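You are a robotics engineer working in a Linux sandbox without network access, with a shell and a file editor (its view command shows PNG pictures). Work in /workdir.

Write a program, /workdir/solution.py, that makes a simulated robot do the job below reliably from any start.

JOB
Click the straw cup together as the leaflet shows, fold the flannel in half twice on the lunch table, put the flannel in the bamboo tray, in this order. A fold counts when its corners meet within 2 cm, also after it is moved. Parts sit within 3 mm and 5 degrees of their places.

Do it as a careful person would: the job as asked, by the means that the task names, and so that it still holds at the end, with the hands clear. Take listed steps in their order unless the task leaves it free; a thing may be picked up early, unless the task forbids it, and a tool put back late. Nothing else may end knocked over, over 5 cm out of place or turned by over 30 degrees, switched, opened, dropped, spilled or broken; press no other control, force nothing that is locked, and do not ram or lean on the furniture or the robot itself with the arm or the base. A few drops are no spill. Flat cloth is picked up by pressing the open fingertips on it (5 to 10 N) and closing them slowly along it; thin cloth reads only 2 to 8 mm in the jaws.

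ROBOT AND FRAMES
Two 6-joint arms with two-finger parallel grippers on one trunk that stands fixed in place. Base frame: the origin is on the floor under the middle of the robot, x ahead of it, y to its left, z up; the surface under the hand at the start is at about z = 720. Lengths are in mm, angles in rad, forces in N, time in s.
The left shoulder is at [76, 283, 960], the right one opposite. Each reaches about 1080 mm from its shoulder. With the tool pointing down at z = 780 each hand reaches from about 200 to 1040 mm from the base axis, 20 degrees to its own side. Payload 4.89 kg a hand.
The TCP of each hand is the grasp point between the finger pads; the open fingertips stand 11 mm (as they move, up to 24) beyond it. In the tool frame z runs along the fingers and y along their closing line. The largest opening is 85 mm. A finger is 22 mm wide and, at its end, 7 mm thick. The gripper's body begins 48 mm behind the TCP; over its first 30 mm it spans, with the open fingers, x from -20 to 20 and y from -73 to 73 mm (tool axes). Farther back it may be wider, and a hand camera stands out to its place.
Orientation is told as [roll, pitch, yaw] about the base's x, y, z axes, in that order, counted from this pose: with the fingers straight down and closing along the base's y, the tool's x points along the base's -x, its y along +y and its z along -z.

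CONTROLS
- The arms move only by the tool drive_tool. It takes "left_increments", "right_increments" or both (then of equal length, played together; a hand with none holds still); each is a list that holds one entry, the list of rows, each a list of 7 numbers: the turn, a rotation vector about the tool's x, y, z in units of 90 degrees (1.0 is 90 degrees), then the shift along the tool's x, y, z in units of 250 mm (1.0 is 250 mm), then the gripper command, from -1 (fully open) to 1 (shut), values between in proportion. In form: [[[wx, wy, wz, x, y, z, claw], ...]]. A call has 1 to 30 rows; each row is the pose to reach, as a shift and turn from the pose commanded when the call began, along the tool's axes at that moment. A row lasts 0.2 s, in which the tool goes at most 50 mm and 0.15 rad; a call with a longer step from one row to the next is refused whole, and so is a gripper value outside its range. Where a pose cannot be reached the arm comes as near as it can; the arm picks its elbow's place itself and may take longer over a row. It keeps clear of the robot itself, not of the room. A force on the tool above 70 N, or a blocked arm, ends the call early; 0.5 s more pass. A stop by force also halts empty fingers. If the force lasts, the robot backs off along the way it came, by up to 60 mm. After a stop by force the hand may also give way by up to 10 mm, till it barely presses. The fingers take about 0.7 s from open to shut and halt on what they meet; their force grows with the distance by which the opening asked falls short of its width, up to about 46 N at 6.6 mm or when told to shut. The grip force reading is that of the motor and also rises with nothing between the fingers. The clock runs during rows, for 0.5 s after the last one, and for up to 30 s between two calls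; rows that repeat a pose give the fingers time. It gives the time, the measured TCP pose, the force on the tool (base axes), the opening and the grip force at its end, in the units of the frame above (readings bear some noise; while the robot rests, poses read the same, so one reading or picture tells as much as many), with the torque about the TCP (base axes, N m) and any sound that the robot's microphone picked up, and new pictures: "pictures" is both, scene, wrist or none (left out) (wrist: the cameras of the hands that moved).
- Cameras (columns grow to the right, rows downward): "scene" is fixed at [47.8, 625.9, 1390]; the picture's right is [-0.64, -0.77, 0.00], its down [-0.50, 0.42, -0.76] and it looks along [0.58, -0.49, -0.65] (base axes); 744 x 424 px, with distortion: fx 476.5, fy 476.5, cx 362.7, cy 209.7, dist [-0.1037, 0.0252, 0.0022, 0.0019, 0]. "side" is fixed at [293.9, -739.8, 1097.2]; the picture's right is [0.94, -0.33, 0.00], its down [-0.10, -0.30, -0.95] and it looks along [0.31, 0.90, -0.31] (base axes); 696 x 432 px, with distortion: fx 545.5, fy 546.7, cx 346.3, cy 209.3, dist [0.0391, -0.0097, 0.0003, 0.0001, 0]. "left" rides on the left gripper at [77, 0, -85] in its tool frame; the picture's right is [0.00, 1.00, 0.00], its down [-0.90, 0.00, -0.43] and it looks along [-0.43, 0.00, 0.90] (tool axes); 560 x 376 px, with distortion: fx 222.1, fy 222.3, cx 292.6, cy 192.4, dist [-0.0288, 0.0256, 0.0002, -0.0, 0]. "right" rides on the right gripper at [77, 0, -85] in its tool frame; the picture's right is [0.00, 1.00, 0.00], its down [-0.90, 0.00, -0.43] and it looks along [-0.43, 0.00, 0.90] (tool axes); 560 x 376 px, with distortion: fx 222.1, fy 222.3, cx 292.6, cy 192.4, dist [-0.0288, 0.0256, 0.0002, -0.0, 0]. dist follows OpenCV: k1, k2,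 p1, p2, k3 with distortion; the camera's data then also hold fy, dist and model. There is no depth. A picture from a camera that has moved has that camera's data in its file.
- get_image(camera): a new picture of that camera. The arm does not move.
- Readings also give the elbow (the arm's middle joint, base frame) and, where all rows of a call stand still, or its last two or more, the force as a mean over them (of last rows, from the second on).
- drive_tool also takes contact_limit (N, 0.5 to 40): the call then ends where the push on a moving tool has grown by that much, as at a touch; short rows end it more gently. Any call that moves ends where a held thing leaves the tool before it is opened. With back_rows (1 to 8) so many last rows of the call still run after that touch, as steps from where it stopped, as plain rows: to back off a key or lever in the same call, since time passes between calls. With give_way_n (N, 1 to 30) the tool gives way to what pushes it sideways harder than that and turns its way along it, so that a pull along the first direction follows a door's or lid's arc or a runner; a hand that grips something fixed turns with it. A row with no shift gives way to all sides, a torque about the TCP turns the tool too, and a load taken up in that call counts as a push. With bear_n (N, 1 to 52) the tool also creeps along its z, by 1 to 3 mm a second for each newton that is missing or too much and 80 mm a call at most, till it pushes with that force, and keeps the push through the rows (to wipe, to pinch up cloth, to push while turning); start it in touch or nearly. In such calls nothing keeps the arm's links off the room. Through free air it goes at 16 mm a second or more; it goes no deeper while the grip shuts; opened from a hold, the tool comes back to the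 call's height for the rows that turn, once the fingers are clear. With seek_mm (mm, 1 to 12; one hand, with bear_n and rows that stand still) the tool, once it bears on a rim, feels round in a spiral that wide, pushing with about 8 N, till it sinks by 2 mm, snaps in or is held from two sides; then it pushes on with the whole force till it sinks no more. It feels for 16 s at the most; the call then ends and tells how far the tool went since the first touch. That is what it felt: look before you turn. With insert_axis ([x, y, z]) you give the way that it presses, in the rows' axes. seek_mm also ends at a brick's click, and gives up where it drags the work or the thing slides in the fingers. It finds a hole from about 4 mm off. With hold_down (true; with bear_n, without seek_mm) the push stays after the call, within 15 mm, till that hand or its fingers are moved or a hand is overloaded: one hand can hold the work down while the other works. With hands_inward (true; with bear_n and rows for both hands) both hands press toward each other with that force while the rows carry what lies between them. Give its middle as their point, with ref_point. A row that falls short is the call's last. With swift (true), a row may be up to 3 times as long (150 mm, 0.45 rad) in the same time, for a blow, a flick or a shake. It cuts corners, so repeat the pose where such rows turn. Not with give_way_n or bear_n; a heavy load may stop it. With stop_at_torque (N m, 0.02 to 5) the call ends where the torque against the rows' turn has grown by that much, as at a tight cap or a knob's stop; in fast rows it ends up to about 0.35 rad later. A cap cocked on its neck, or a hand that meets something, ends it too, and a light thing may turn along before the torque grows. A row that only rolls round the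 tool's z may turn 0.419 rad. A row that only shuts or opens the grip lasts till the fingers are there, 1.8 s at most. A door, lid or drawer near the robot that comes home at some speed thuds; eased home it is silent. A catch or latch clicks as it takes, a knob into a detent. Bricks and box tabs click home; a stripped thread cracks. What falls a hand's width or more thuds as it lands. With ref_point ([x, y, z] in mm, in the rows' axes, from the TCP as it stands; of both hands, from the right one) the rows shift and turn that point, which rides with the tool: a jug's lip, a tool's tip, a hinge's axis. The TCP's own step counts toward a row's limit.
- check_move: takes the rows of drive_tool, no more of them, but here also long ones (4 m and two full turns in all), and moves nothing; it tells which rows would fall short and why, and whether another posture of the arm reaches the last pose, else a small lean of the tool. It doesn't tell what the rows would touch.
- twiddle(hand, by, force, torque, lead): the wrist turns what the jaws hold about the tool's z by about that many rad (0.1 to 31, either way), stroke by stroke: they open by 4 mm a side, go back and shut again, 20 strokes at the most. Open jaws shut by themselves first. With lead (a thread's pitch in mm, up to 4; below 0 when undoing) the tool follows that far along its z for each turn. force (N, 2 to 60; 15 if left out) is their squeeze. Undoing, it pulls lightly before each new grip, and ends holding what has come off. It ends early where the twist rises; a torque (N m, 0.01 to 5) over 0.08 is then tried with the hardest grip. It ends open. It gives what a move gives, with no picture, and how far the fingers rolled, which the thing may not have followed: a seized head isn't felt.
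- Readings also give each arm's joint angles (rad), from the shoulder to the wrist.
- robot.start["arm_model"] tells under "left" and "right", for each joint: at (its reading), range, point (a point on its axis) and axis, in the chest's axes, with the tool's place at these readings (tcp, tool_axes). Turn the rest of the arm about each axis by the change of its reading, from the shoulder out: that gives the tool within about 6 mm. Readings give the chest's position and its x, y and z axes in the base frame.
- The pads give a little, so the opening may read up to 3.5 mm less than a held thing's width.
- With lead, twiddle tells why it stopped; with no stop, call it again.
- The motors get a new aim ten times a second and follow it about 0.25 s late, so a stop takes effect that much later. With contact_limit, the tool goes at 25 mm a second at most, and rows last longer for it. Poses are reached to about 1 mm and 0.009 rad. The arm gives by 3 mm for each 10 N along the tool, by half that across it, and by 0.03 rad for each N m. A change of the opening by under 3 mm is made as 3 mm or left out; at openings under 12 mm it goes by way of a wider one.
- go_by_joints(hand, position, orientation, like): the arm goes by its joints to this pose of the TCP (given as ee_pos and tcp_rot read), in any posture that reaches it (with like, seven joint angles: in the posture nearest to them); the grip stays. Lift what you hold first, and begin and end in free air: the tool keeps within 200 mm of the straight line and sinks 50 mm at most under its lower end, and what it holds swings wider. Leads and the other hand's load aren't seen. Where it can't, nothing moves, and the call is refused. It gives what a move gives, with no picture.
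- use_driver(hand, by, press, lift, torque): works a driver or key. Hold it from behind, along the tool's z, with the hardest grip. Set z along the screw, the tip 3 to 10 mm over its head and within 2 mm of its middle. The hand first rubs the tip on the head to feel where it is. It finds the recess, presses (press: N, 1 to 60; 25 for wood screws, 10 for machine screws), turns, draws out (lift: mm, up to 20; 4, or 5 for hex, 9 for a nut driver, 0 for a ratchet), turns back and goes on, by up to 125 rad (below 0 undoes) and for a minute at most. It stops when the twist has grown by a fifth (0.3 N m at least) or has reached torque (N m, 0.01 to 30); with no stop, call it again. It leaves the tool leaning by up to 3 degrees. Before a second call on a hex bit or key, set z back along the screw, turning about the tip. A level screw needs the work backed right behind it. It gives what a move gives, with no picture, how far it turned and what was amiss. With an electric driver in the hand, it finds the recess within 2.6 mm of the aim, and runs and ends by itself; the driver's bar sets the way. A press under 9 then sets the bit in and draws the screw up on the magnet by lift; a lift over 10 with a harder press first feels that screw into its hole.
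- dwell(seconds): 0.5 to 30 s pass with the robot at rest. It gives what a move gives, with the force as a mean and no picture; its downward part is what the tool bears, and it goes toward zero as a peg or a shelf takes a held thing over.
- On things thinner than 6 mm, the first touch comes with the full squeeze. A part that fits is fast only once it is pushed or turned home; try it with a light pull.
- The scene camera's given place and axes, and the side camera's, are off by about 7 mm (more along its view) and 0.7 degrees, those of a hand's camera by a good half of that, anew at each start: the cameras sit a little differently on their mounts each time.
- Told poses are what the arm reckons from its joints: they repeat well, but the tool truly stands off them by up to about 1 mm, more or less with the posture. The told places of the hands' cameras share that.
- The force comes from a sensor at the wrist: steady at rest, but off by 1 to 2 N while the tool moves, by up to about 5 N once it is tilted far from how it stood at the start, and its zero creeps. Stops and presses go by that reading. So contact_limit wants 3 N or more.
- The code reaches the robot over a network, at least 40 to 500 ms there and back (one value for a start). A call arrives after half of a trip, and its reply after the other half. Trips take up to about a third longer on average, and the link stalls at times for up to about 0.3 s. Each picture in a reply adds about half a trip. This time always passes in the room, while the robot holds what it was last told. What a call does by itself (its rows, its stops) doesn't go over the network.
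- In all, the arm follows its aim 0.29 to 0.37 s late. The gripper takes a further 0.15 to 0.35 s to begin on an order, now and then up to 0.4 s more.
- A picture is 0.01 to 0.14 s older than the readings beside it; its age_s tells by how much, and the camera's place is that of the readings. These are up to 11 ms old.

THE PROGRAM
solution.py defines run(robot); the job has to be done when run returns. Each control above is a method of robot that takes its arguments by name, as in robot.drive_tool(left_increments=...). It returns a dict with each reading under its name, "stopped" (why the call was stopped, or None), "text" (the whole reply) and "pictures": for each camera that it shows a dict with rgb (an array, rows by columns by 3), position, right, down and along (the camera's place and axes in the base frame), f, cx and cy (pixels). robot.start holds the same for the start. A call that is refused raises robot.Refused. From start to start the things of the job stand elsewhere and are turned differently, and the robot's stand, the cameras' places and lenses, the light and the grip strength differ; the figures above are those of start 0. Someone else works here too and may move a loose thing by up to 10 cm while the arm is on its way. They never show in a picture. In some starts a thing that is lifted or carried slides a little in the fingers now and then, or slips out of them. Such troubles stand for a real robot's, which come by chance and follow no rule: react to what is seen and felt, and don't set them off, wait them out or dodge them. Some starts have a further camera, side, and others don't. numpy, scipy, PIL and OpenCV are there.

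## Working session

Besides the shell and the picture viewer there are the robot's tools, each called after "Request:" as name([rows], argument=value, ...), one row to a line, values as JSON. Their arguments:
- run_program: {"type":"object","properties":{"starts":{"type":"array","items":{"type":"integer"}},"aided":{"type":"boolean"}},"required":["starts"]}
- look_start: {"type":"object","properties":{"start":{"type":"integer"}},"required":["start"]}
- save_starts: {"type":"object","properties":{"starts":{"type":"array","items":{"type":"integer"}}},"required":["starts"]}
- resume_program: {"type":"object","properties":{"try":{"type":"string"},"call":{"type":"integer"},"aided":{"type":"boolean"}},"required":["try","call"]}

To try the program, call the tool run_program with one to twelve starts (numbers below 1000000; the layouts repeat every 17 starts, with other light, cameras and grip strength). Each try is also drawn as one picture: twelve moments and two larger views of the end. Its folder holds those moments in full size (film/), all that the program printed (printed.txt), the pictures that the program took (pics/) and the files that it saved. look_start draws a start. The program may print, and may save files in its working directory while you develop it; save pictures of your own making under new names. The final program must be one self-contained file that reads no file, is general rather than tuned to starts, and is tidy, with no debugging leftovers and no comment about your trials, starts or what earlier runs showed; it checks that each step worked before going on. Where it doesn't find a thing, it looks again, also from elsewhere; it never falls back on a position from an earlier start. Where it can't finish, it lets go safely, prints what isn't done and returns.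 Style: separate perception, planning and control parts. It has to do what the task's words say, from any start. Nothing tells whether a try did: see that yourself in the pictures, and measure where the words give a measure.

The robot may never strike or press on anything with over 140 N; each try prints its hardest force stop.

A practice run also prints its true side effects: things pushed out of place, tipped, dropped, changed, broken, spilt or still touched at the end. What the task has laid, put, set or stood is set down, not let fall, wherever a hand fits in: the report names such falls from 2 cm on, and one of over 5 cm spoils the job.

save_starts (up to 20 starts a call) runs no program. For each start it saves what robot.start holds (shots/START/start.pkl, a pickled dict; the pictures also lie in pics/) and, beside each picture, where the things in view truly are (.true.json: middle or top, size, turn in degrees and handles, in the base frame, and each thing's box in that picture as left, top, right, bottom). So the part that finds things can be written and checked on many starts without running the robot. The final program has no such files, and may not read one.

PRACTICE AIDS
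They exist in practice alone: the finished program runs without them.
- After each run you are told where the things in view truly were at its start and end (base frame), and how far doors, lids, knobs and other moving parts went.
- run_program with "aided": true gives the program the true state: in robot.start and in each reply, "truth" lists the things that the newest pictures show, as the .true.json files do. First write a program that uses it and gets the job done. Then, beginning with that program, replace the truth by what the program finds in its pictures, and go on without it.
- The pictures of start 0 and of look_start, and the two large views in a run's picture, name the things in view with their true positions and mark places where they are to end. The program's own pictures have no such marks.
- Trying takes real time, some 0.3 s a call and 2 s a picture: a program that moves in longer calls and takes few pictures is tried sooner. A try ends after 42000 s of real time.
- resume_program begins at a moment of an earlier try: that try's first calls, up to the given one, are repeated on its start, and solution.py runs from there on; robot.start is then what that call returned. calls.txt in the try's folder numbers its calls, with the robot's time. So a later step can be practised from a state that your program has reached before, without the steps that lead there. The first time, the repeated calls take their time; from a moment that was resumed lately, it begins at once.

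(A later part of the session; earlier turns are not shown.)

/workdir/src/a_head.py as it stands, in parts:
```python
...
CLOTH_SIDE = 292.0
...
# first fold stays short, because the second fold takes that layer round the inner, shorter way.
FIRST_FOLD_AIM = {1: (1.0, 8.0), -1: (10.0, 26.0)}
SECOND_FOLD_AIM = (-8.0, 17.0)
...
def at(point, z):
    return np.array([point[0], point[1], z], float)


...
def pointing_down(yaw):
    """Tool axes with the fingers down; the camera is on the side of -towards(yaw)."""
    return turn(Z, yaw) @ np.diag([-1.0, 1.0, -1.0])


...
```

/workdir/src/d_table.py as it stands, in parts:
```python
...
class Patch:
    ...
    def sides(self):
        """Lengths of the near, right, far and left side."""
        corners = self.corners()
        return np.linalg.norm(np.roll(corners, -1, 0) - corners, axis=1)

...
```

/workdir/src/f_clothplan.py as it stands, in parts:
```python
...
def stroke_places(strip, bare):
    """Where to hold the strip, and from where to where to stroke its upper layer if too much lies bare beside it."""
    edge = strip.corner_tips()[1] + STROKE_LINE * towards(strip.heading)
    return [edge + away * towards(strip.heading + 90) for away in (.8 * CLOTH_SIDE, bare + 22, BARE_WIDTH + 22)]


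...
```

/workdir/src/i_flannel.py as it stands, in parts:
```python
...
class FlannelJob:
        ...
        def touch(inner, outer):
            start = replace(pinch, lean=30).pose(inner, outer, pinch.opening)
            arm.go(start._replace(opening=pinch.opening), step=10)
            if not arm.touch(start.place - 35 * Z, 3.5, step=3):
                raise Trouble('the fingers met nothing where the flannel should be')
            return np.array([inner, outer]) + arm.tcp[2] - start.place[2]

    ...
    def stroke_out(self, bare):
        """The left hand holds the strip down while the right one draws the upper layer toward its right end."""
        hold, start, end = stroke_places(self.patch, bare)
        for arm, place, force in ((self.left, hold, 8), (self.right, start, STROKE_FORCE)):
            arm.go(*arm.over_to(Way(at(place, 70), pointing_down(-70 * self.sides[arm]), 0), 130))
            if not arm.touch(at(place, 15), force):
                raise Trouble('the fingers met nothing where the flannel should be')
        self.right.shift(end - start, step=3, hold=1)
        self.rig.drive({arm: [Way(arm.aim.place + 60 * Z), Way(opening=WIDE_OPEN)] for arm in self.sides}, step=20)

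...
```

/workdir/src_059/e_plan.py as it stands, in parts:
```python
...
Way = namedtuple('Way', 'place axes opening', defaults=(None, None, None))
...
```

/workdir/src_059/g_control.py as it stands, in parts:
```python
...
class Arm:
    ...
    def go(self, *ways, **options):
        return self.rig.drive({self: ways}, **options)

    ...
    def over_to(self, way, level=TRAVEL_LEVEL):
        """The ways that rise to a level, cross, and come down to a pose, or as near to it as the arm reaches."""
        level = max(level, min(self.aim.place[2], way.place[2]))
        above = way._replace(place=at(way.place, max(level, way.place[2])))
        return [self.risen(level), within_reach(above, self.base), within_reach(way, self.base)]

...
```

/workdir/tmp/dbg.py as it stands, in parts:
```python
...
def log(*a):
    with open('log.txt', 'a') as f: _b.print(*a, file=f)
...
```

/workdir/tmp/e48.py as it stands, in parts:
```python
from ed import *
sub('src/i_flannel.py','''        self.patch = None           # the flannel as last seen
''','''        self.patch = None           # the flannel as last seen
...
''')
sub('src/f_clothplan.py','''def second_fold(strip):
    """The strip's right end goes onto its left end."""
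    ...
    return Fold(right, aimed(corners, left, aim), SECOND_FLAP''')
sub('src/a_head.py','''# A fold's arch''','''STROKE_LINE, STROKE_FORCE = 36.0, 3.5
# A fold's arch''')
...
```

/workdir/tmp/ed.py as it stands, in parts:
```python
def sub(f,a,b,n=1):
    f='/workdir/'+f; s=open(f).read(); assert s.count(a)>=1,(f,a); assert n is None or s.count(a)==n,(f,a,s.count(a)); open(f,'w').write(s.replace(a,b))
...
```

Request:
run_program(starts=[467,468,470,477,437,479,480,481,482,483,489,490], aided=true)

```text
start 467: the program ran to its end; ended at 394 s after 109 calls; force stops 0; side effects: none; picture: runs/061_start467/film.png
truly, at the start (base frame, mm): two-handled cup holder middle [749.0, 29.0, 756.0], turned -30.0 degrees; white cup liner middle [738.0, -119.0, 773.0], turned -91.0 degrees; purple name band middle [734.0, -215.0, 735.0], turned -91.0 degrees; blue straw middle [742.0, -292.0, 790.0], turned -91.0 degrees; yellow cup lid middle [648.0, -121.0, 742.0], turned -91.0 degrees; pink mouthpiece middle [642.0, -206.0, 743.0], turned -91.0 degrees; green straw cover middle [647.0, -276.0, 762.0], turned -91.0 degrees; flannel middle [696.0, 244.0, 739.0], its own corners [[599.0, 256.0, 723.0], [682.0, 183.0, 723.0], [871.0, 275.0, 723.0], [661.0, 351.0, 725.0]], 38% lying open; lunch table top [850.0, 150.0, 720.0], turned 180.0 degrees; cloth tray top [711.0, 452.0, 725.0], turned -101.0 degrees; cup parts board middle [693.0, -196.0, 742.0], turned -91.0 degrees; bamboo tray middle [711.0, 452.0, 729.0], turned -101.0 degrees
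truly, at the end (base frame, mm): two-handled cup holder middle [548.0, -370.0, 756.0], turned -90.0 degrees; white cup liner middle [738.0, -119.0, 773.0], turned -91.0 degrees; purple name band middle [734.0, -215.0, 735.0], turned -91.0 degrees; blue straw middle [742.0, -292.0, 790.0], turned -91.0 degrees; yellow cup lid middle [648.0, -121.0, 742.0], turned -91.0 degrees; pink mouthpiece middle [642.0, -206.0, 743.0], turned -91.0 degrees; green straw cover middle [647.0, -276.0, 762.0], turned -91.0 degrees; flannel middle [705.0, 456.0, 740.0], its own corners [[653.0, 536.0, 728.0], [657.0, 537.0, 748.0], [658.0, 541.0, 739.0], [655.0, 539.0, 734.0]], 26% lying open; lunch table top [850.0, 150.0, 720.0], turned 180.0 degrees; cloth tray top [711.0, 452.0, 725.0], turned -101.0 degrees; bamboo tray middle [711.0, 452.0, 729.0], turned -101.0 degrees; cup parts board middle [693.0, -196.0, 742.0], turned -91.0 degrees; straw cup leaflet middle [1020.0, 261.0, 853.0], turned -108.0 degrees

start 468: the program ran to its end; ended at 356 s after 99 calls; force stops 0; side effects: none; picture: runs/061_start468/film.png
truly, at the start (base frame, mm): two-handled cup holder middle [707.0, -201.0, 756.0], turned -3.0 degrees; white cup liner middle [687.0, -318.0, 773.0], turned -92.0 degrees; purple name band middle [681.0, -414.0, 735.0], turned -92.0 degrees; blue straw middle [686.0, -491.0, 790.0], turned -92.0 degrees; yellow cup lid middle [597.0, -318.0, 742.0], turned -92.0 degrees; pink mouthpiece middle [589.0, -403.0, 743.0], turned -92.0 degrees; green straw cover middle [592.0, -473.0, 762.0], turned -92.0 degrees; flannel middle [645.0, 45.0, 738.0], its own corners [[549.0, 57.0, 723.0], [632.0, -17.0, 723.0], [821.0, 76.0, 723.0],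 [611.0, 151.0, 725.0]], 38% lying open; lunch table top [800.0, -50.0, 720.0], turned 180.0 degrees; cloth tray top [546.0, 285.0, 725.0], turned -93.0 degrees; cup parts board middle [639.0, -394.0, 742.0], turned -92.0 degrees; bamboo tray middle [546.0, 285.0, 729.0], turned -93.0 degrees
truly, at the end (base frame, mm): two-handled cup holder middle [497.0, -571.0, 756.0], turned -89.0 degrees; white cup liner middle [687.0, -318.0, 773.0], turned -92.0 degrees; purple name band middle [681.0, -414.0, 735.0], turned -92.0 degrees; blue straw middle [686.0, -491.0, 790.0], turned -92.0 degrees; yellow cup lid middle [597.0, -318.0, 742.0], turned -92.0 degrees; pink mouthpiece middle [589.0, -403.0, 743.0], turned -92.0 degrees; green straw cover middle [592.0, -473.0, 762.0], turned -92.0 degrees; flannel middle [532.0, 281.0, 741.0], its own corners [[598.0, 345.0, 728.0], [598.0, 354.0, 749.0], [595.0, 354.0, 740.0], [599.0, 343.0, 733.0]], 25% lying open; lunch table top [800.0, -50.0, 720.0], turned 180.0 degrees; cloth tray top [546.0, 285.0, 725.0], turned -93.0 degrees; bamboo tray middle [546.0, 285.0, 729.0], turned -93.0 degrees; cup parts board middle [639.0, -394.0, 742.0], turned -92.0 degrees

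start 470: the program ran to its end; ended at 330 s after 97 calls; force stops 0; side effects: none; picture: runs/061_start470/film.png
truly, at the start (base frame, mm): two-handled cup holder middle [714.0, -121.0, 756.0], turned 93.0 degrees; white cup liner middle [740.0, -267.0, 773.0], turned -90.0 degrees; purple name band middle [737.0, -363.0, 735.0], turned -90.0 degrees; blue straw middle [745.0, -440.0, 790.0], turned -90.0 degrees; yellow cup lid middle [650.0, -270.0, 742.0], turned -90.0 degrees; pink mouthpiece middle [645.0, -355.0, 743.0], turned -90.0 degrees; green straw cover middle [650.0, -425.0, 762.0], turned -90.0 degrees; flannel middle [695.0, 95.0, 738.0], its own corners [[599.0, 107.0, 723.0], [682.0, 33.0, 723.0], [871.0, 127.0, 723.0], [661.0, 202.0, 725.0]], 38% lying open; lunch table top [850.0, 0.0, 720.0], turned -180.0 degrees; cloth tray top [718.0, 350.0, 725.0], turned -112.0 degrees; bamboo tray middle [718.0, 350.0, 729.0], turned -112.0 degrees; cup parts board middle [695.0, -345.0, 742.0], turned -90.0 degrees
truly, at the end (base frame, mm): two-handled cup holder middle [547.0, -520.0, 756.0], turned 90.0 degrees; white cup liner middle [740.0, -267.0, 773.0], turned -90.0 degrees; purple name band middle [737.0, -363.0, 735.0], turned -90.0 degrees; blue straw middle [745.0, -440.0, 790.0], turned -90.0 degrees; yellow cup lid middle [650.0, -270.0, 742.0], turned -90.0 degrees; pink mouthpiece middle [645.0, -355.0, 743.0], turned -90.0 degrees; green straw cover middle [650.0, -425.0, 762.0], turned -90.0 degrees; flannel middle [722.0, 344.0, 739.0], its own corners [[680.0, 431.0, 728.0], [685.0, 433.0, 748.0], [682.0, 430.0, 741.0], [684.0, 432.0, 733.0]], 26% lying open; lunch table top [850.0, 0.0, 720.0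], turned -180.0 degrees; cloth tray top [718.0, 350.0, 725.0], turned -112.0 degrees; bamboo tray middle [718.0, 350.0, 729.0], turned -112.0 degrees; cup parts board middle [695.0, -345.0, 742.0], turned -90.0 degrees; straw cup leaflet middle [1015.0, -1.0, 853.0], turned -80.0 degrees

start 477: the program ran to its end; ended at 357 s after 102 calls; force stops 0; side effects: none; picture: runs/061_start477/film.png
truly, at the start (base frame, mm): two-handled cup holder middle [673.0, -20.0, 756.0], turned 111.0 degrees; white cup liner middle [690.0, -167.0, 773.0], turned -90.0 degrees; purple name band middle [687.0, -263.0, 735.0], turned -90.0 degrees; blue straw middle [695.0, -340.0, 790.0], turned -90.0 degrees; yellow cup lid middle [600.0, -170.0, 742.0], turned -90.0 degrees; pink mouthpiece middle [595.0, -255.0, 743.0], turned -90.0 degrees; green straw cover middle [600.0, -325.0, 762.0], turned -90.0 degrees; flannel middle [645.0, 195.0, 738.0], its own corners [[549.0, 207.0, 723.0], [632.0, 133.0, 723.0], [821.0, 226.0, 723.0], [611.0, 301.0, 725.0]], 38% lying open; lunch table top [800.0, 100.0, 720.0], turned 180.0 degrees; cloth tray top [665.0, 436.0, 725.0], turned -86.0 degrees; cup parts board middle [645.0, -245.0, 742.0], turned -90.0 degrees; bamboo tray middle [665.0, 436.0, 729.0], turned -86.0 degrees
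truly, at the end (base frame, mm): two-handled cup holder middle [497.0, -422.0, 756.0], turned 90.0 degrees; white cup liner middle [690.0, -167.0, 773.0], turned -90.0 degrees; purple name band middle [687.0, -263.0, 735.0], turned -90.0 degrees; blue straw middle [695.0, -340.0, 790.0], turned -90.0 degrees; yellow cup lid middle [600.0, -170.0, 742.0], turned -90.0 degrees; pink mouthpiece middle [595.0, -255.0, 743.0], turned -90.0 degrees; green straw cover middle [600.0, -325.0, 762.0], turned -90.0 degrees; flannel middle [664.0, 435.0, 738.0], its own corners [[717.0, 514.0, 728.0], [714.0, 515.0, 755.0], [721.0, 516.0, 740.0], [718.0, 516.0, 734.0]], 26% lying open; lunch table top [800.0, 100.0, 720.0], turned 180.0 degrees; cloth tray top [665.0, 436.0, 725.0], turned -86.0 degrees; bamboo tray middle [665.0, 436.0, 729.0], turned -86.0 degrees; cup parts board middle [645.0, -245.0, 742.0], turned -90.0 degrees

start 437: the program ran to its end; ended at 364 s after 103 calls; force stops 0; side effects: none; picture: runs/061_start437/film.png
truly, at the start (base frame, mm): two-handled cup holder middle [682.0, 9.0, 756.0], turned -168.0 degrees; white cup liner middle [690.0, -117.0, 773.0], turned -90.0 degrees; purple name band middle [687.0, -213.0, 735.0], turned -90.0 degrees; blue straw middle [695.0, -290.0, 790.0], turned -90.0 degrees; yellow cup lid middle [600.0, -120.0, 742.0], turned -90.0 degrees; pink mouthpiece middle [595.0, -205.0, 743.0], turned -90.0 degrees; green straw cover middle [600.0, -275.0, 762.0], turned -90.0 degrees; flannel middle [645.0, 245.0, 740.0], its own corners [[550.0, 258.0, 723.0], [632.0, 183.0, 723.0], [820.0, 278.0, 723.0], [613.0, 352.0, 741.0]], 37% lying open; lunch table top [800.0, 150.0, 720.0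], turned 180.0 degrees; cloth tray top [576.0, 444.0, 725.0], turned -111.0 degrees; bamboo tray middle [576.0, 444.0, 729.0], turned -111.0 degrees; cup parts board middle [645.0, -195.0, 742.0], turned -90.0 degrees; straw cup leaflet middle [982.0, 232.0, 853.0], turned -81.0 degrees
truly, at the end (base frame, mm): two-handled cup holder middle [496.0, -368.0, 756.0], turned -90.0 degrees; white cup liner middle [690.0, -117.0, 773.0], turned -90.0 degrees; purple name band middle [687.0, -213.0, 735.0], turned -90.0 degrees; blue straw middle [695.0, -290.0, 790.0], turned -90.0 degrees; yellow cup lid middle [600.0, -120.0, 742.0], turned -90.0 degrees; pink mouthpiece middle [595.0, -205.0, 743.0], turned -90.0 degrees; green straw cover middle [600.0, -275.0, 762.0], turned -90.0 degrees; flannel middle [575.0, 441.0, 741.0], its own corners [[533.0, 525.0, 728.0], [536.0, 527.0, 752.0], [529.0, 523.0, 741.0], [535.0, 528.0, 739.0]], 25% lying open; lunch table top [800.0, 150.0, 720.0], turned 180.0 degrees; cloth tray top [576.0, 444.0, 725.0], turned -111.0 degrees; bamboo tray middle [576.0, 444.0, 729.0], turned -111.0 degrees; cup parts board middle [645.0, -195.0, 742.0], turned -90.0 degrees; straw cup leaflet middle [982.0, 232.0, 853.0], turned -81.0 degrees

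start 479: the program ran to its end; ended at 321 s after 113 calls; force stops 7, the hardest at 86 N; side effects: none; picture: runs/061_start479/film.png
truly, at the start (base frame, mm): two-handled cup holder middle [764.0, -62.0, 756.0], turned -139.0 degrees; white cup liner middle [761.0, -222.0, 773.0], turned -95.0 degrees; purple name band middle [750.0, -317.0, 735.0], turned -95.0 degrees; blue straw middle [752.0, -395.0, 790.0], turned -95.0 degrees; yellow cup lid middle [671.0, -218.0, 742.0], turned -95.0 degrees; pink mouthpiece middle [659.0, -302.0, 743.0], turned -95.0 degrees; green straw cover middle [658.0, -372.0, 762.0], turned -95.0 degrees; flannel middle [695.0, 145.0, 738.0], its own corners [[599.0, 157.0, 723.0], [682.0, 83.0, 723.0], [871.0, 176.0, 723.0], [661.0, 251.0, 725.0]], 38% lying open; lunch table top [850.0, 50.0, 720.0], turned 180.0 degrees; cloth tray top [612.0, 354.0, 725.0], turned -65.0 degrees; cup parts board middle [710.0, -296.0, 742.0], turned -95.0 degrees; bamboo tray middle [612.0, 354.0, 729.0], turned -65.0 degrees
truly, at the end (base frame, mm): two-handled cup holder middle [546.0, -478.0, 756.0], turned -90.0 degrees; white cup liner middle [738.0, -242.0, 773.0], turned -95.0 degrees; purple name band middle [750.0, -317.0, 735.0], turned -95.0 degrees; blue straw middle [752.0, -395.0, 790.0], turned -95.0 degrees; yellow cup lid middle [671.0, -218.0, 742.0], turned -95.0 degrees; pink mouthpiece middle [659.0, -302.0, 743.0], turned -95.0 degrees; green straw cover middle [658.0, -372.0, 762.0], turned -95.0 degrees; flannel middle [599.0, 10.0, 728.0], its own corners [[522.0, 150.0, 723.0], [533.0, -141.0, 724.0], [530.0, -90.0, 736.0], [522.0, 150.0, 737.0]], 51% lying open; lunch table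 top [850.0, 50.0, 720.0], turned 180.0 degrees; cloth tray top [612.0, 354.0, 725.0], turned -65.0 degrees; bamboo tray middle [612.0, 354.0, 729.0], turned -65.0 degrees; straw cup leaflet middle [1021.0, 23.0, 853.0], turned -73.0 degrees
Not done: fold the flannel twice (it does not come to lie neatly).
Not done: put the flannel in the tray.

start 480: the program ran to its end; ended at 369 s after 127 calls; force stops 7, the hardest at 82 N; side effects: none; picture: runs/061_start480/film.png
truly, at the start (base frame, mm): two-handled cup holder middle [733.0, -114.0, 756.0], turned 162.0 degrees; white cup liner middle [740.0, -267.0, 773.0], turned -90.0 degrees; purple name band middle [737.0, -363.0, 735.0], turned -90.0 degrees; blue straw middle [745.0, -440.0, 790.0], turned -90.0 degrees; yellow cup lid middle [650.0, -270.0, 742.0], turned -90.0 degrees; pink mouthpiece middle [586.0, -273.0, 728.0], turned -20.0 degrees; green straw cover middle [650.0, -425.0, 762.0], turned -90.0 degrees; flannel middle [695.0, 95.0, 738.0], its own corners [[599.0, 107.0, 723.0], [682.0, 33.0, 723.0], [871.0, 126.0, 723.0], [661.0, 201.0, 725.0]], 38% lying open; lunch table top [850.0, 0.0, 720.0], turned 180.0 degrees; cloth tray top [611.0, 342.0, 725.0], turned -60.0 degrees; bamboo tray middle [611.0, 342.0, 729.0], turned -60.0 degrees; cup parts board middle [695.0, -345.0, 742.0], turned -90.0 degrees
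truly, at the end (base frame, mm): two-handled cup holder middle [547.0, -520.0, 756.0], turned 90.0 degrees; white cup liner middle [740.0, -267.0, 773.0], turned -90.0 degrees; purple name band middle [737.0, -363.0, 735.0], turned -90.0 degrees; blue straw middle [745.0, -440.0, 790.0], turned -90.0 degrees; yellow cup lid middle [650.0, -270.0, 742.0], turned -90.0 degrees; pink mouthpiece middle [586.0, -273.0, 728.0], turned -20.0 degrees; green straw cover middle [650.0, -425.0, 762.0], turned -90.0 degrees; flannel middle [604.0, -47.0, 727.0], its own corners [[529.0, 93.0, 723.0], [536.0, -199.0, 724.0], [533.0, -148.0, 733.0], [537.0, 98.0, 735.0]], 52% lying open; lunch table top [850.0, 0.0, 720.0], turned 180.0 degrees; cloth tray top [611.0, 342.0, 725.0], turned -60.0 degrees; bamboo tray middle [611.0, 342.0, 729.0], turned -60.0 degrees; straw cup leaflet middle [1030.0, 22.0, 853.0], turned -110.0 degrees
Not done: fold the flannel twice (it does not come to lie neatly).
Not done: put the flannel in the tray.

start 481: the program ran to its end; ended at 237 s after 79 calls; force stops 0; side effects: none; picture: runs/061_start481/film.png
truly, at the start (base frame, mm): two-handled cup holder middle [703.0, -32.0, 756.0], turned 85.0 degrees; white cup liner middle [746.0, -168.0, 773.0], turned -94.0 degrees; purple name band middle [736.0, -263.0, 735.0], turned -94.0 degrees; blue straw middle [739.0, -341.0, 790.0], turned -94.0 degrees; yellow cup lid middle [656.0, -165.0, 742.0], turned -94.0 degrees; pink mouthpiece middle [645.0, -249.0, 743.0], turned -94.0 degrees; green straw cover middle [645.0, -319.0, 762.0], turned -94.0 degrees; flannel middle [696.0, 194.0, 739.0], its own corners [[600.0, 207.0, 723.0], [682.0, 133.0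, 723.0], [871.0, 224.0, 723.0], [663.0, 288.0, 757.0]], 36% lying open; lunch table top [850.0, 100.0, 720.0], turned 180.0 degrees; cloth tray top [705.0, 381.0, 725.0], turned -86.0 degrees; bamboo tray middle [705.0, 381.0, 729.0], turned -86.0 degrees; cup parts board middle [696.0, -243.0, 742.0], turned -94.0 degrees; straw cup leaflet middle [1005.0, 68.0, 853.0], turned -102.0 degrees
truly, at the end (base frame, mm): two-handled cup holder middle [546.0, -425.0, 756.0], turned 90.0 degrees; white cup liner middle [746.0, -168.0, 773.0], turned -94.0 degrees; purple name band middle [736.0, -263.0, 735.0], turned -94.0 degrees; blue straw middle [739.0, -341.0, 790.0], turned -94.0 degrees; yellow cup lid middle [656.0, -165.0, 742.0], turned -94.0 degrees; pink mouthpiece middle [645.0, -249.0, 743.0], turned -94.0 degrees; green straw cover middle [645.0, -319.0, 762.0], turned -94.0 degrees; flannel middle [593.0, 78.0, 728.0], its own corners [[521.0, 220.0, 723.0], [526.0, -71.0, 724.0], [520.0, -19.0, 732.0], [527.0, 221.0, 744.0]], 51% lying open; lunch table top [850.0, 100.0, 720.0], turned 180.0 degrees; cloth tray top [705.0, 381.0, 725.0], turned -86.0 degrees; bamboo tray middle [705.0, 381.0, 729.0], turned -86.0 degrees; straw cup leaflet middle [1005.0, 68.0, 853.0], turned -102.0 degrees
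Not done: fold the flannel twice (the left hand does not reach).
Not done: put the flannel in the tray.

start 482: the program ran to its end; ended at 405 s after 111 calls; force stops 0; side effects: none; picture: runs/061_start482/film.png
truly, at the start (base frame, mm): two-handled cup holder middle [713.0, -18.0, 756.0], turned 83.0 degrees; white cup liner middle [745.0, -168.0, 773.0], turned -84.0 degrees; purple name band middle [751.0, -263.0, 735.0], turned -84.0 degrees; blue straw middle [767.0, -339.0, 790.0], turned -84.0 degrees; yellow cup lid middle [656.0, -179.0, 742.0], turned -84.0 degrees; pink mouthpiece middle [577.0, -191.0, 728.0], turned -60.0 degrees; green straw cover middle [671.0, -334.0, 762.0], turned -84.0 degrees; flannel middle [695.0, 195.0, 738.0], its own corners [[599.0, 207.0, 723.0], [682.0, 133.0, 723.0], [871.0, 226.0, 723.0], [665.0, 300.0, 724.0]], 37% lying open; lunch table top [850.0, 100.0, 720.0], turned 180.0 degrees; cloth tray top [651.0, 406.0, 725.0], turned -83.0 degrees; bamboo tray middle [651.0, 406.0, 729.0], turned -83.0 degrees; cup parts board middle [708.0, -250.0, 742.0], turned -84.0 degrees
truly, at the end (base frame, mm): two-handled cup holder middle [548.0, -431.0, 756.0], turned 90.0 degrees; white cup liner middle [745.0, -168.0, 773.0], turned -84.0 degrees; purple name band middle [751.0, -263.0, 735.0], turned -84.0 degrees; blue straw middle [767.0, -339.0, 790.0], turned -84.0 degrees; yellow cup lid middle [656.0, -179.0, 742.0], turned -84.0 degrees; pink mouthpiece middle [577.0, -191.0, 728.0], turned -60.0 degrees; green straw cover middle [671.0, -334.0, 762.0], turned -84.0 degrees; flannel middle [649.0, 401.0, 742.0], its own corners [[700.0, 478.0, 728.0], [708.0, 481.0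, 749.0], [689.0, 484.0, 738.0], [699.0, 480.0, 734.0]], 25% lying open; lunch table top [850.0, 100.0, 720.0], turned 180.0 degrees; cloth tray top [651.0, 406.0, 725.0], turned -83.0 degrees; bamboo tray middle [651.0, 406.0, 729.0], turned -83.0 degrees; cup parts board middle [708.0, -250.0, 742.0], turned -84.0 degrees; straw cup leaflet middle [1029.0, 120.0, 853.0], turned -104.0 degrees

start 483: the program ran to its end; ended at 469 s after 167 calls; force stops 6, the hardest at 83 N; side effects: none; picture: runs/061_start483/film.png
truly, at the start (base frame, mm): two-handled cup holder middle [690.0, -163.0, 756.0], turned 174.0 degrees; white cup liner middle [690.0, -317.0, 773.0], turned -90.0 degrees; purple name band middle [731.0, -418.0, 734.0], turned -90.0 degrees; blue straw middle [695.0, -490.0, 790.0], turned -90.0 degrees; yellow cup lid middle [600.0, -320.0, 742.0], turned -90.0 degrees; pink mouthpiece middle [755.0, -325.0, 728.0], turned -67.0 degrees; green straw cover middle [600.0, -475.0, 762.0], turned -90.0 degrees; flannel middle [646.0, 38.0, 741.0], its own corners [[523.0, 43.0, 729.0], [632.0, -13.0, 723.0], [795.0, 11.0, 724.0], [627.0, 156.0, 728.0]], 34% lying open; lunch table top [800.0, -50.0, 720.0], turned 180.0 degrees; cloth tray top [647.0, 211.0, 725.0], turned -79.0 degrees; cup parts board middle [645.0, -395.0, 742.0], turned -90.0 degrees; bamboo tray middle [647.0, 211.0, 729.0], turned -79.0 degrees
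truly, at the end (base frame, mm): two-handled cup holder middle [497.0, -577.0, 756.0], turned 90.0 degrees; white cup liner middle [694.0, -328.0, 773.0], turned -88.0 degrees; purple name band middle [731.0, -418.0, 734.0], turned -90.0 degrees; blue straw middle [695.0, -490.0, 790.0], turned -90.0 degrees; yellow cup lid middle [600.0, -320.0, 742.0], turned -90.0 degrees; pink mouthpiece middle [755.0, -325.0, 728.0], turned -67.0 degrees; green straw cover middle [600.0, -475.0, 762.0], turned -90.0 degrees; flannel middle [556.0, -82.0, 727.0], its own corners [[481.0, 56.0, 735.0], [479.0, 56.0, 723.0], [498.0, -236.0, 723.0], [493.0, -198.0, 733.0]], 51% lying open; lunch table top [800.0, -50.0, 720.0], turned 180.0 degrees; cloth tray top [647.0, 211.0, 725.0], turned -79.0 degrees; bamboo tray middle [647.0, 211.0, 729.0], turned -79.0 degrees
Not done: fold the flannel twice (it does not come to lie neatly).
Not done: put the flannel in the tray.

start 489: the program ran to its end; ended at 335 s after 97 calls; force stops 0; side effects: none; picture: runs/061_start489/film.png
truly, at the start (base frame, mm): two-handled cup holder middle [603.0, -72.0, 756.0], turned 84.0 degrees; white cup liner middle [640.0, -217.0, 773.0], turned -90.0 degrees; purple name band middle [637.0, -313.0, 735.0], turned -90.0 degrees; blue straw middle [645.0, -390.0, 790.0], turned -90.0 degrees; yellow cup lid middle [550.0, -220.0, 742.0], turned -90.0 degrees; pink mouthpiece middle [545.0, -305.0, 743.0], turned -90.0 degrees; green straw cover middle [550.0, -375.0, 762.0], turned -90.0 degrees; flannel middle [595.0, 145.0, 738.0], its own corners [[499.0, 157.0, 723.0], [582.0, 83.0, 723.0], [771.0, 176.0, 723.0], [561.0, 251.0, 725.0]], 38% lying open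; lunch table top [750.0, 50.0, 720.0], turned 180.0 degrees; cloth tray top [535.0, 386.0, 725.0], turned -96.0 degrees; cup parts board middle [595.0, -295.0, 742.0], turned -90.0 degrees; bamboo tray middle [535.0, 386.0, 729.0], turned -96.0 degrees; straw cup leaflet middle [922.0, -15.0, 853.0], turned -89.0 degrees
truly, at the end (base frame, mm): two-handled cup holder middle [448.0, -471.0, 756.0], turned 90.0 degrees; white cup liner middle [640.0, -217.0, 773.0], turned -90.0 degrees; purple name band middle [637.0, -313.0, 735.0], turned -90.0 degrees; blue straw middle [645.0, -390.0, 790.0], turned -90.0 degrees; yellow cup lid middle [550.0, -220.0, 742.0], turned -90.0 degrees; pink mouthpiece middle [545.0, -305.0, 743.0], turned -90.0 degrees; green straw cover middle [550.0, -375.0, 762.0], turned -90.0 degrees; flannel middle [533.0, 389.0, 741.0], its own corners [[601.0, 450.0, 728.0], [613.0, 450.0, 748.0], [598.0, 455.0, 739.0], [601.0, 453.0, 734.0]], 25% lying open; lunch table top [750.0, 50.0, 720.0], turned 180.0 degrees; cloth tray top [535.0, 386.0, 725.0], turned -96.0 degrees; bamboo tray middle [535.0, 386.0, 729.0], turned -96.0 degrees; cup parts board middle [595.0, -295.0, 742.0], turned -90.0 degrees

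start 490: the program ran to its end; ended at 353 s after 118 calls; force stops 7, the hardest at 87 N; side effects: none; picture: runs/061_start490/film.png
truly, at the start (base frame, mm): two-handled cup holder middle [623.0, -137.0, 756.0], turned 17.0 degrees; white cup liner middle [640.0, -267.0, 773.0], turned -90.0 degrees; purple name band middle [637.0, -363.0, 735.0], turned -90.0 degrees; blue straw middle [645.0, -440.0, 790.0], turned -90.0 degrees; yellow cup lid middle [550.0, -270.0, 742.0], turned -90.0 degrees; pink mouthpiece middle [699.0, -269.0, 728.0], turned -23.0 degrees; green straw cover middle [550.0, -425.0, 762.0], turned -90.0 degrees; flannel middle [596.0, 94.0, 739.0], its own corners [[500.0, 107.0, 723.0], [582.0, 33.0, 723.0], [770.0, 128.0, 723.0], [566.0, 199.0, 724.0]], 36% lying open; lunch table top [750.0, 0.0, 720.0], turned 180.0 degrees; cloth tray top [584.0, 306.0, 725.0], turned -105.0 degrees; cup parts board middle [595.0, -345.0, 742.0], turned -90.0 degrees; bamboo tray middle [584.0, 306.0, 729.0], turned -105.0 degrees; straw cup leaflet middle [914.0, 86.0, 853.0], turned -83.0 degrees
truly, at the end (base frame, mm): two-handled cup holder middle [449.0, -522.0, 756.0], turned 90.0 degrees; white cup liner middle [640.0, -267.0, 773.0], turned -90.0 degrees; purple name band middle [637.0, -363.0, 735.0], turned -90.0 degrees; blue straw middle [645.0, -440.0, 790.0], turned -90.0 degrees; yellow cup lid middle [550.0, -270.0, 742.0], turned -90.0 degrees; pink mouthpiece middle [699.0, -269.0, 728.0], turned -23.0 degrees; green straw cover middle [550.0, -425.0, 762.0], turned -90.0 degrees; flannel middle [499.0, -11.0, 728.0], its own corners [[420.0, 125.0, 723.0], [432.0, -169.0, 724.0], [427.0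, -103.0, 732.0], [433.0, 129.0, 737.0]], 51% lying open; lunch table top [750.0, 0.0, 720.0], turned 180.0 degrees; cloth tray top [584.0, 306.0, 725.0], turned -105.0 degrees; bamboo tray middle [584.0, 306.0, 729.0], turned -105.0 degrees; straw cup leaflet middle [914.0, 86.0, 853.0], turned -83.0 degrees
Not done: fold the flannel twice (it does not come to lie neatly).
Not done: put the flannel in the tray.
```

```bash
cd /workdir; for s in 479 481 482 467; do echo == $s; grep -m1 -A34 '>> fold_again' runs/061_start$s/log.txt | grep -v find_flannel | cut -c1-250; done; python3 tmp/reg.py 061 | cut -c1-170; grep -h bare_width runs/061_*/log.txt | tr '\n' ' '
```

```text
== 479
>> fold_again
<< bare_width . 24.00
>> stroke_out 24.00
!! stroke_out: the left hand does not reach
!! fold_again: the left hand does not reach
>> let_go
   250.4 l n3 [616.7, 233.4, 203.9] > [617.1, 234.9, 202.1] y-32 l6 F[4.2, 7.8, -4.0] g23.0/0.0  
   251.3 l n1 [616.7, 233.4, 215.0] > [616.0, 235.6, 209.1] y-32 l6 F[5.0, 9.7, -12.3] g22.2/0.1  
>> let_go
>> lies_neatly 2
>> observe right [550.0, 127.0, 0.0] 12 300
   253.4 l n7 [645.0, 330.0, 250.0] > [642.6, 327.8, 254.8] y0 l3 F[0.0, -0.1, -0.3] g85.0/0.1  
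   255.6 r n5 [614.4, 127.0, 205.1] > [605.8, 111.6, 192.6] y3 l7 F[-0.7, -0.9, 0.0] g85.0/0.1 wrist  
<< observe  Patch(whole True area 0.477 c [597.0, 9.0] hd 2.4 sides [287.0, 139.0, 291.0, 141.0] rag 11 corners [[519.0, 151.0], [532.0, -135.0], [671.0, -135.0], [660.0, 156.0]] tips [[523.4, 150.4], [535.0, -133.2], [672.5, -143.6], [661.2, 153.8]]
   CLOTH seen [[522.0, 150.0, 3.0], [533.0, -141.0, 4.0], [530.0, -90.0, 16.0], [522.0, 150.0, 17.0]] open 0.51 top 38.0 c [599.0, 10.0] max 291
<< lies_neatly  False
>> lies_neatly 1
>> observe right [540.0, 132.0, 0.0] 5 330
   257.6 r n6 [604.4, 132.0, 235.1] > [604.5, 132.4, 234.8] y0 l8 F[-1.2, -1.1, 0.3] g85.0/0.0 wrist  
<< observe  Patch(whole True area 0.500 c [598.0, 6.0] hd 2.3 sides [294.0, 142.0, 296.0, 145.0] rag 11 corners [[518.0, 152.0], [532.0, -142.0], [675.0, -140.0], [663.0, 156.0]] tips [[523.6, 150.2], [535.4, -139.0], [675.0, -149.4], [663.7, 154.9]]
   CLOTH seen [[522.0, 150.0, 3.0], [533.0, -141.0, 4.0], [530.0, -90.0, 16.0], [522.0, 150.0, 17.0]] open 0.51 top 38.0 c [599.0, 10.0] max 291
<< lies_neatly  True
>> fold_again
<< bare_width . 24.00
>> stroke_out 24.00
!! stroke_out: the left hand does not reach
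!! fold_again: the left hand does not reach
>> let_go
   261.4 l n3 [616.3, 238.3, 211.0] > [616.6, 240.5, 210.8] y-29 l4 F[-0.4, 4.3, -1.2] g23.8/0.1  
   262.3 l n1 [616.3, 238.3, 215.0] > [616.2, 240.3, 214.6] y-29 l4 F[-0.4, 4.0, -2.2] g23.8/0.0  
>> let_go
>> lies_neatly 2
>> observe right [550.0, 127.0, 0.0] 12 300
== 481
>> fold_again
<< bare_width . 18.00
>> stroke_out 18.00
!! stroke_out: the left hand does not reach
!! fold_again: the left hand does not reach
>> let_go
   232.4 l n3 [595.9, 250.1, 179.6] > [595.8, 250.1, 179.3] y-43 l8 F[17.3, 37.8, 7.8] g23.9/0.2  
   233.3 l n2 [595.9, 250.1, 215.0] > [595.1, 249.2, 185.1] y-43 l8 F[18.0, 39.4, 0.2] g23.9/0.1 True left hand out of reach, approached as far as the arm can: row 1 (row 1: the arm would meet the other arm; short by 9.0 mm and 0.0 rad)
>> let_go
>> lies_neatly 2
>> observe right [551.0, 180.9, 0.0] 12 300
!! observe: the left hand does not reach
!! lies_neatly: the left hand does not reach
>> let_go
   235.9 l n3 [595.1, 249.0, 185.6] > [594.7, 249.6, 185.8] y-43 l8 F[18.5, 40.4, -0.5] g48.1/0.1  
   236.8 l n2 [595.1, 249.0, 215.0] > [594.7, 249.6, 185.8] y-43 l8 F[18.1, 40.1, -0.6] g48.1/0.1 True left hand out of reach, approached as far as the arm can: row 1 (row 1: the arm would meet the other arm; short by 15.0 mm and 0.0 rad)
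>> let_go
REAL 673
== 482
>> fold_again
<< bare_width . 17.50
   294.4 r n15 [617.0, -383.3, 260.0] > [617.4, -383.2, 260.0] y-0 l0 F[0.1, 0.2, -0.5] g85.2/0.1  
>> pinch . 11
   298.1 l n14 [546.9, -51.4, 55.7] > [547.1, -51.6, 56.5] y0 l0 F[0.5, -0.5, 0.9] g64.4/0.0  
>> feel_heights left .
   299.4 l n2 [546.9, -51.4, 39.7] > [547.2, -51.3, 40.6] y0 l0 F[0.1, -0.1, 0.4] g64.4/0.1  
   301.6 l n12 [546.9, -51.4, 4.7] > [547.3, -51.6, 25.3] y-0 l0 F[0.5, -0.8, 2.2] g64.4/0.4 3.5 stopped in row 8 (left hand): the force on the tool changed by as much as w 
   302.9 l n2 [546.9, -54.5, 31.6] > [546.3, -54.1, 30.7] y0 l13 F[0.4, -0.2, 0.6] g64.4/0.1  
   304.4 l n12 [546.9, -54.5, -3.4] > [546.5, -54.2, 25.8] y0 l13 F[0.2, 0.4, 2.5] g64.4/0.0 3.5 stopped in row 4 (left hand): the force on the tool changed by as much as w 
<< feel_heights  (7.61, -0.22)
   322.0 l n30 [546.9, -32.2, 26.1] > [547.7, -32.9, 28.3] y0 l7 F[0.0, -2.9, 6.6] g19.6/1.3  
   326.9 l n13 [546.8, -26.3, 26.9] > [547.5, -27.3, 31.6] y0 l7 F[-0.3, -1.3, 10.5] g8.0/39.0  
   328.1 l n2 [546.8, -26.3, 41.9] > [546.6, -26.7, 41.6] y0 l7 F[0.4, -0.2, 0.3] g6.8/38.7  
<< pinch  7.61
   332.2 l n16 [546.5, 179.8, 49.6] > [546.3, 179.7, 50.0] y0 l12 F[0.3, -0.7, 2.5] g6.8/38.4  
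   339.3 l n29 [546.4, 255.1, 129.0] > [546.3, 254.7, 129.4] y0 l12 F[0.4, -0.3, 0.2] g63.6/0.0  
>> lies_neatly 2
>> observe right [552.0, 173.7, 0.0] 12 300
   341.6 l n7 [647.0, 376.7, 250.0] > [647.0, 376.3, 249.9] y-0 l0 F[-0.1, -0.7, 0.4] g85.2/0.1  
   345.8 r n17 [607.2, 162.5, 208.2] > [607.0, 162.9, 209.2] y0 l6 F[1.1, -0.6, -0.1] g85.2/0.1 wrist  
<< observe  Patch(whole True area 0.237 c [580.0, 154.0] hd 0.5 sides [141.0, 143.0, 143.0, 139.0] rag 6 corners [[510.0, 224.0], [507.0, 84.0], [651.0, 86.0], [648.0, 229.0]] tips [[514.1, 223.6], [507.0, 81.5], [653.9, 85.5], [648.2, 227.4]])
   CLOTH seen [[509.0, 213.0, 3.0], [519.0, 225.0, 34.0], [504.0, 206.0, 14.0], [508.0, 215.0, 9.0]] open 0.25 top 43.0 c [580.0, 155.0] max 24
<< lies_neatly  True
>> put_in_tray
>> carry_to_tray
   348.1 r n6 [676.5, 155.3, 52.8] > [676.5, 155.5, 53.7] y1 l0 F[0.8, -0.3, -0.2] g85.2/0.0  
   354.1 r n26 [579.3, 193.4, 12.8] > [578.9, 193.8, 13.8] y45 l0 F[0.1, -0.2, -0.4] g85.2/0.1  
   355.4 r n2 [579.3, 193.4, 72.8] > [579.2, 193.6, 74.3] y45 l0 F[0.8, -0.2, -1.0] g85.2/0.0  
>> observe right [507.0, 124.4, 0.0] 12 300
   358.5 r n11 [571.4, 124.4, 205.1] > [572.5, 124.6, 206.2] y-0 l8 F[0.8, -0.1, -0.2] g85.2/0.1 wrist  
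<< observe  Patch(whole True area 0.216 c [518.0, 133.0] hd 41.3 sides [159.0, 167.0, 144.0, 92.0] rag 17 corners [[444.0, 171.0], [486.0, 19.0], [611.0, 130.0], [511.0, 234.0]] tips [[452.5, 139.9], [500.9, 30.2], [611.1, 128.1], [514.0, 235.3]])
   CLOTH seen [[421.0, 132.0, 0.0], [419.0, 147.0, 32.0], [421.0, 124.0, 12.0], [418.0, 134.0, 7.0]] open 0.26 top 43.0 c [512.0, 135.0] max 23
== 467
>> fold_again
<< bare_width . 16.00
   276.4 r n14 [617.0, -336.1, 260.0] > [617.2, -336.3, 260.3] y-0 l0 F[-0.3, 0.3, 0.8] g85.0/0.0  
>> pinch . 11
   280.1 l n14 [570.7, -18.5, 55.7] > [570.1, -18.5, 55.5] y3 l0 F[0.3, 0.9, 1.0] g64.4/0.0  
>> feel_heights left .
   281.4 l n2 [570.7, -18.5, 39.7] > [570.5, -18.2, 39.3] y3 l0 F[-0.1, 0.5, 0.7] g64.4/0.1  
   283.6 l n12 [570.7, -18.5, 4.7] > [570.7, -18.5, 25.2] y3 l0 F[0.4, 0.9, 2.8] g64.4/0.5 3.5 stopped in row 8 (left hand): the force on the tool changed by as much as w 
   284.9 l n2 [570.9, -21.6, 31.5] > [570.9, -21.2, 31.7] y3 l13 F[0.2, 0.9, 0.4] g64.4/0.0  
   286.4 l n12 [570.9, -21.6, -3.5] > [571.1, -21.3, 25.6] y3 l13 F[0.6, 0.4, 0.3] g64.4/0.0 3.5 stopped in row 4 (left hand): the force on the tool changed by as much as w 
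<< feel_heights  (7.51, -0.42)
   303.7 l n30 [569.8, 0.7, 26.0] > [570.0, -1.0, 28.7] y3 l7 F[0.0, -1.6, 7.5] g19.5/1.8  
   308.3 l n13 [569.5, 6.6, 26.8] > [570.1, 5.1, 31.1] y3 l7 F[-0.3, -1.8, 10.9] g9.0/30.8  
   309.6 l n2 [569.5, 6.6, 41.8] > [568.9, 6.4, 41.6] y3 l7 F[0.3, 1.1, 0.3] g6.6/30.5  
<< pinch  7.51
   313.9 l n17 [559.7, 213.2, 49.6] > [559.3, 212.9, 49.9] y3 l12 F[0.1, 0.4, 1.4] g6.6/31.2  
   320.8 l n29 [556.1, 288.4, 129.0] > [555.5, 288.4, 129.1] y3 l12 F[-0.1, 0.6, 0.3] g64.0/0.0  
>> lies_neatly 2
>> observe right [552.0, 220.9, 0.0] 12 300
   323.1 l n7 [647.0, 423.9, 250.0] > [646.0, 423.8, 250.4] y-0 l0 F[0.0, 0.8, 0.4] g85.0/0.0  
   327.1 r n16 [591.7, 188.6, 214.3] > [592.4, 188.0, 212.9] y1 l9 F[0.3, 0.4, 0.5] g85.0/0.0 wrist  
<< observe  Patch(whole True area 0.249 c [594.0, 187.0] hd 1.6 sides [138.0, 151.0, 147.0, 146.0] rag 6 corners [[517.0, 254.0], [520.0, 116.0], [672.0, 116.0], [662.0, 263.0]] tips [[520.1, 251.4], [521.7, 115.4], [668.8, 122.0], [665.7, 259.6]])
   CLOTH seen [[517.0, 250.0, 3.0], [526.0, 252.0, 31.0], [524.0, 252.0, 17.0], [517.0, 251.0, 9.0]] open 0.26 top 36.0 c [592.0, 189.0] max 9
<< lies_neatly  True
>> put_in_tray
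>> carry_to_tray
   329.4 r n6 [692.6, 190.1, 53.0] > [694.3, 188.7, 51.7] y2 l0 F[-0.2, 0.1, 0.9] g85.0/0.1  
   335.2 r n25 [583.2, 221.7, 13.0] > [582.6, 222.2, 13.4] y45 l0 F[0.2, -0.5, 0.7] g85.0/0.0  
   336.5 r n2 [583.2, 221.7, 73.0] > [582.6, 222.1, 73.8] y45 l0 F[0.2, 0.0, 0.0] g85.0/0.1  
>> observe right [507.0, 157.3, 0.0] 12 300
   339.6 r n11 [571.4, 157.3, 205.1] > [571.2, 158.0, 206.0] y0 l8 F[0.2, 0.4, 0.2] g85.0/0.1 wrist  
<< observe  Patch(whole True area 0.226 c [519.0, 163.0] hd 38.4 sides [167.0, 180.0, 146.0, 90.0] rag 26 corners [[448.0, 210.0], [475.0, 46.0], [618.0, 155.0], [521.0, 263.0]] tips [[452.4, 190.6], [497.3, 61.6], [611.2, 156.4], [524.6, 264.0]])
   CLOTH seen [[415.0, 168.0, -4.0], [418.0, 175.0, 28.0], [418.0, 173.0, 15.0], [414.0, 168.0, 7.0]] open 0.26 top 37.0 c [511.0, 165.0] max 8
061_start437 [-8.  -0.4  4.2 38.2 24.  17. ] [ -2.4   5.8  -1.9  -1.1 -10.3   3.3  10.8] [-0.9  3.5  3.1 -3.2 -2.2  2.9  8.1]
061_start467 [-3.1  0.8  2.3 36.3 18.  13. ] [-0.1  1.  -7.1  1.5 -9.1  1.4  9.2] [-1.2  3.4 -3.6  6.1 -3.6  1.9  7.1]
061_start468 [-11.9  -3.3   1.1  39.   19.   21. ] [-9.  -0.3 -4.9 -2.1 -9.  -1.3  9.1] [-2.   1.   9.1 -2.8  9.   0.2 11.7]
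061_start470 [-4.9 -4.2  7.9 36.3 20.  11. ] [ -2.   -1.1  -1.   -1.  -10.9  -1.5  11. ] [-3.4  2.4 -2.2 -0.2 -4.   3.6  5.4]
061_start477 [-2.4  4.8  1.  42.2 17.  22. ] [-0.4  4.  -1.3  2.9 -8.4  4.3  9.4] [ 1.8  1.4  1.2  4.3  1.6 -2.7  7.1]
061_start482 [-2.1  1.9  5.5 49.2 15.  12. ] [  0.8   2.1   5.5  -6.6 -10.9  11.2  24.2] [ 2.2 -0.5  8.3 -9.4  1.1  8.5 19.2]
061_start489 [-2.1  2.9  4.1 50.2 16.  14. ] [ -1.1   3.   -1.1   3.  -12.6  14.5  19.2] [ 3.  -0.2  4.8 -3.3  0.7 12.  15.8]
mean [ -4.9   0.4   3.7  41.6  18.4  15.7  -2.    2.1  -1.7  -0.5 -10.2   4.6  13.3  -0.1   1.6   3.   -1.2   0.4   3.8  10.6]
sd   [3.5 3.  2.3 5.4 2.8 4.1 3.  2.2 3.7 3.1 1.3 5.7 5.5 2.2 1.5 4.5 4.8 4.1 4.6 4.8]
third lat [ 7.3 -8.  -6.2  2.2  4.4  1.3 -0.5] sd 3.1 res 0.0
third-top lat [ 6.1 -7.  -4.6  0.7  3.   1.7 -5.1] sd 6.5 res 0.0
tray third lat [ 5.6 -5.5 -4.8  0.7  2.6  1.  -1.2] sd 4.8 res 0.0
tray max [-3.8  3.6  1.9 -0.1 -2.  -1.2 10.6] sd 4.8 res 0.0
<< bare_width . 17.00 << bare_width . 16.00 << bare_width . 16.00 << bare_width . 8.00 << bare_width . 16.00 << bare_width . 24.00 << bare_width . 24.00 << bare_width . 24.50 << bare_width . 24.00 << bare_width . 24.50 << bare_width . 24.50 << bare_width . 24.00 << bare_width . 25.00 << bare_width . 25.00 << bare_width . 24.50 << bare_width . 25.00 << bare_width . 24.50 << bare_width . 24.50 << bare_width . 24.50 << bare_width . 18.00 << bare_width . 17.50 << bare_width . 20.50 << bare_width . 21.00 << bare_width . 20.50 << bare_width . 20.50 << bare_width . 20.50 << bare_width . 20.50 << bare_width . 17.50 << bare_width . 29.50 << bare_width . 29.00 << bare_width . 29.50 << bare_width . 29.50 << bare_width . 29.00 << bare_width . 29.50 << bare_width . 29.50 
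```

```bash
cd /workdir/tmp; cat > e49.py <<'EOF'
from ed import *
sub('src/i_flannel.py','''        for arm, place, force in ((self.left, hold, 8), (self.right, start, STROKE_FORCE)):
            arm.go(*arm.over_to(Way(at(place, 70), pointing_down(-70 * self.sides[arm]), 0), 130))
            if not arm.touch(at(place, 15), force):
''','''        for arm, place in ((self.right, start), (self.left, hold)):
            arm.go(*arm.over_to(Way(at(place, 70), pointing_down(-70 * self.sides[arm]), 0), 130))
        for arm, place, force in ((self.left, hold, 8), (self.right, start, STROKE_FORCE)):
            if not arm.touch(at(place, 15), force):
''')
sub('src/f_clothplan.py','(.8 * CLOTH_SIDE,','(.87 * CLOTH_SIDE,')
sub('src/a_head.py','-1: (10.0, 26.0)}','-1: (9.0, 23.0)}')
EOF
python3 e49.py; cat > var.py <<'EOF'


_CAP = 600
_PEEK = set()
def _variant(k):
    global FIRST_FOLD_AIM, STROKE_FORCE
    FIRST_FOLD_AIM = {1: (1.0, 8.0), -1: ((9.0, 42.0), (18., 36.))[k // 2 % 2]}
    STROKE_FORCE = (3.5, 6)[k % 2]
    log('VAR', k, FIRST_FOLD_AIM, STROKE_FORCE)
EOF
cd ..; python3 tmp/build.py dbg nocup var; grep -n "lies_neatly 1" -A3 runs/061_start479/log.txt | head -5; grep -n "229\|23[0-9]\.\|24[0-9]\." runs/061_start479/calls.txt | head -12 | cut -c1-200
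```

```text
2295 lines
163:>> lies_neatly 1
164->> observe right [540.0, 132.0, 0.0] 5 330
165-   241.6 l n22 [645.0, 330.0, 250.0] > [645.8, 330.1, 250.3] y0 l0 F[-0.2, -0.3, 0.0] g85.0/0.1  
166-   246.6 r n21 [604.4, 132.0, 235.1] > [604.0, 131.7, 236.4] y0 l8 F[-0.8, -1.2, -1.2] g85.0/0.2 wrist  
--
68:68 231.0 s drive_tool
69:69 236.5 s drive_tool
70:70 241.6 s drive_tool
71:71 246.6 s drive_tool
72:72 248.7 s drive_tool
```

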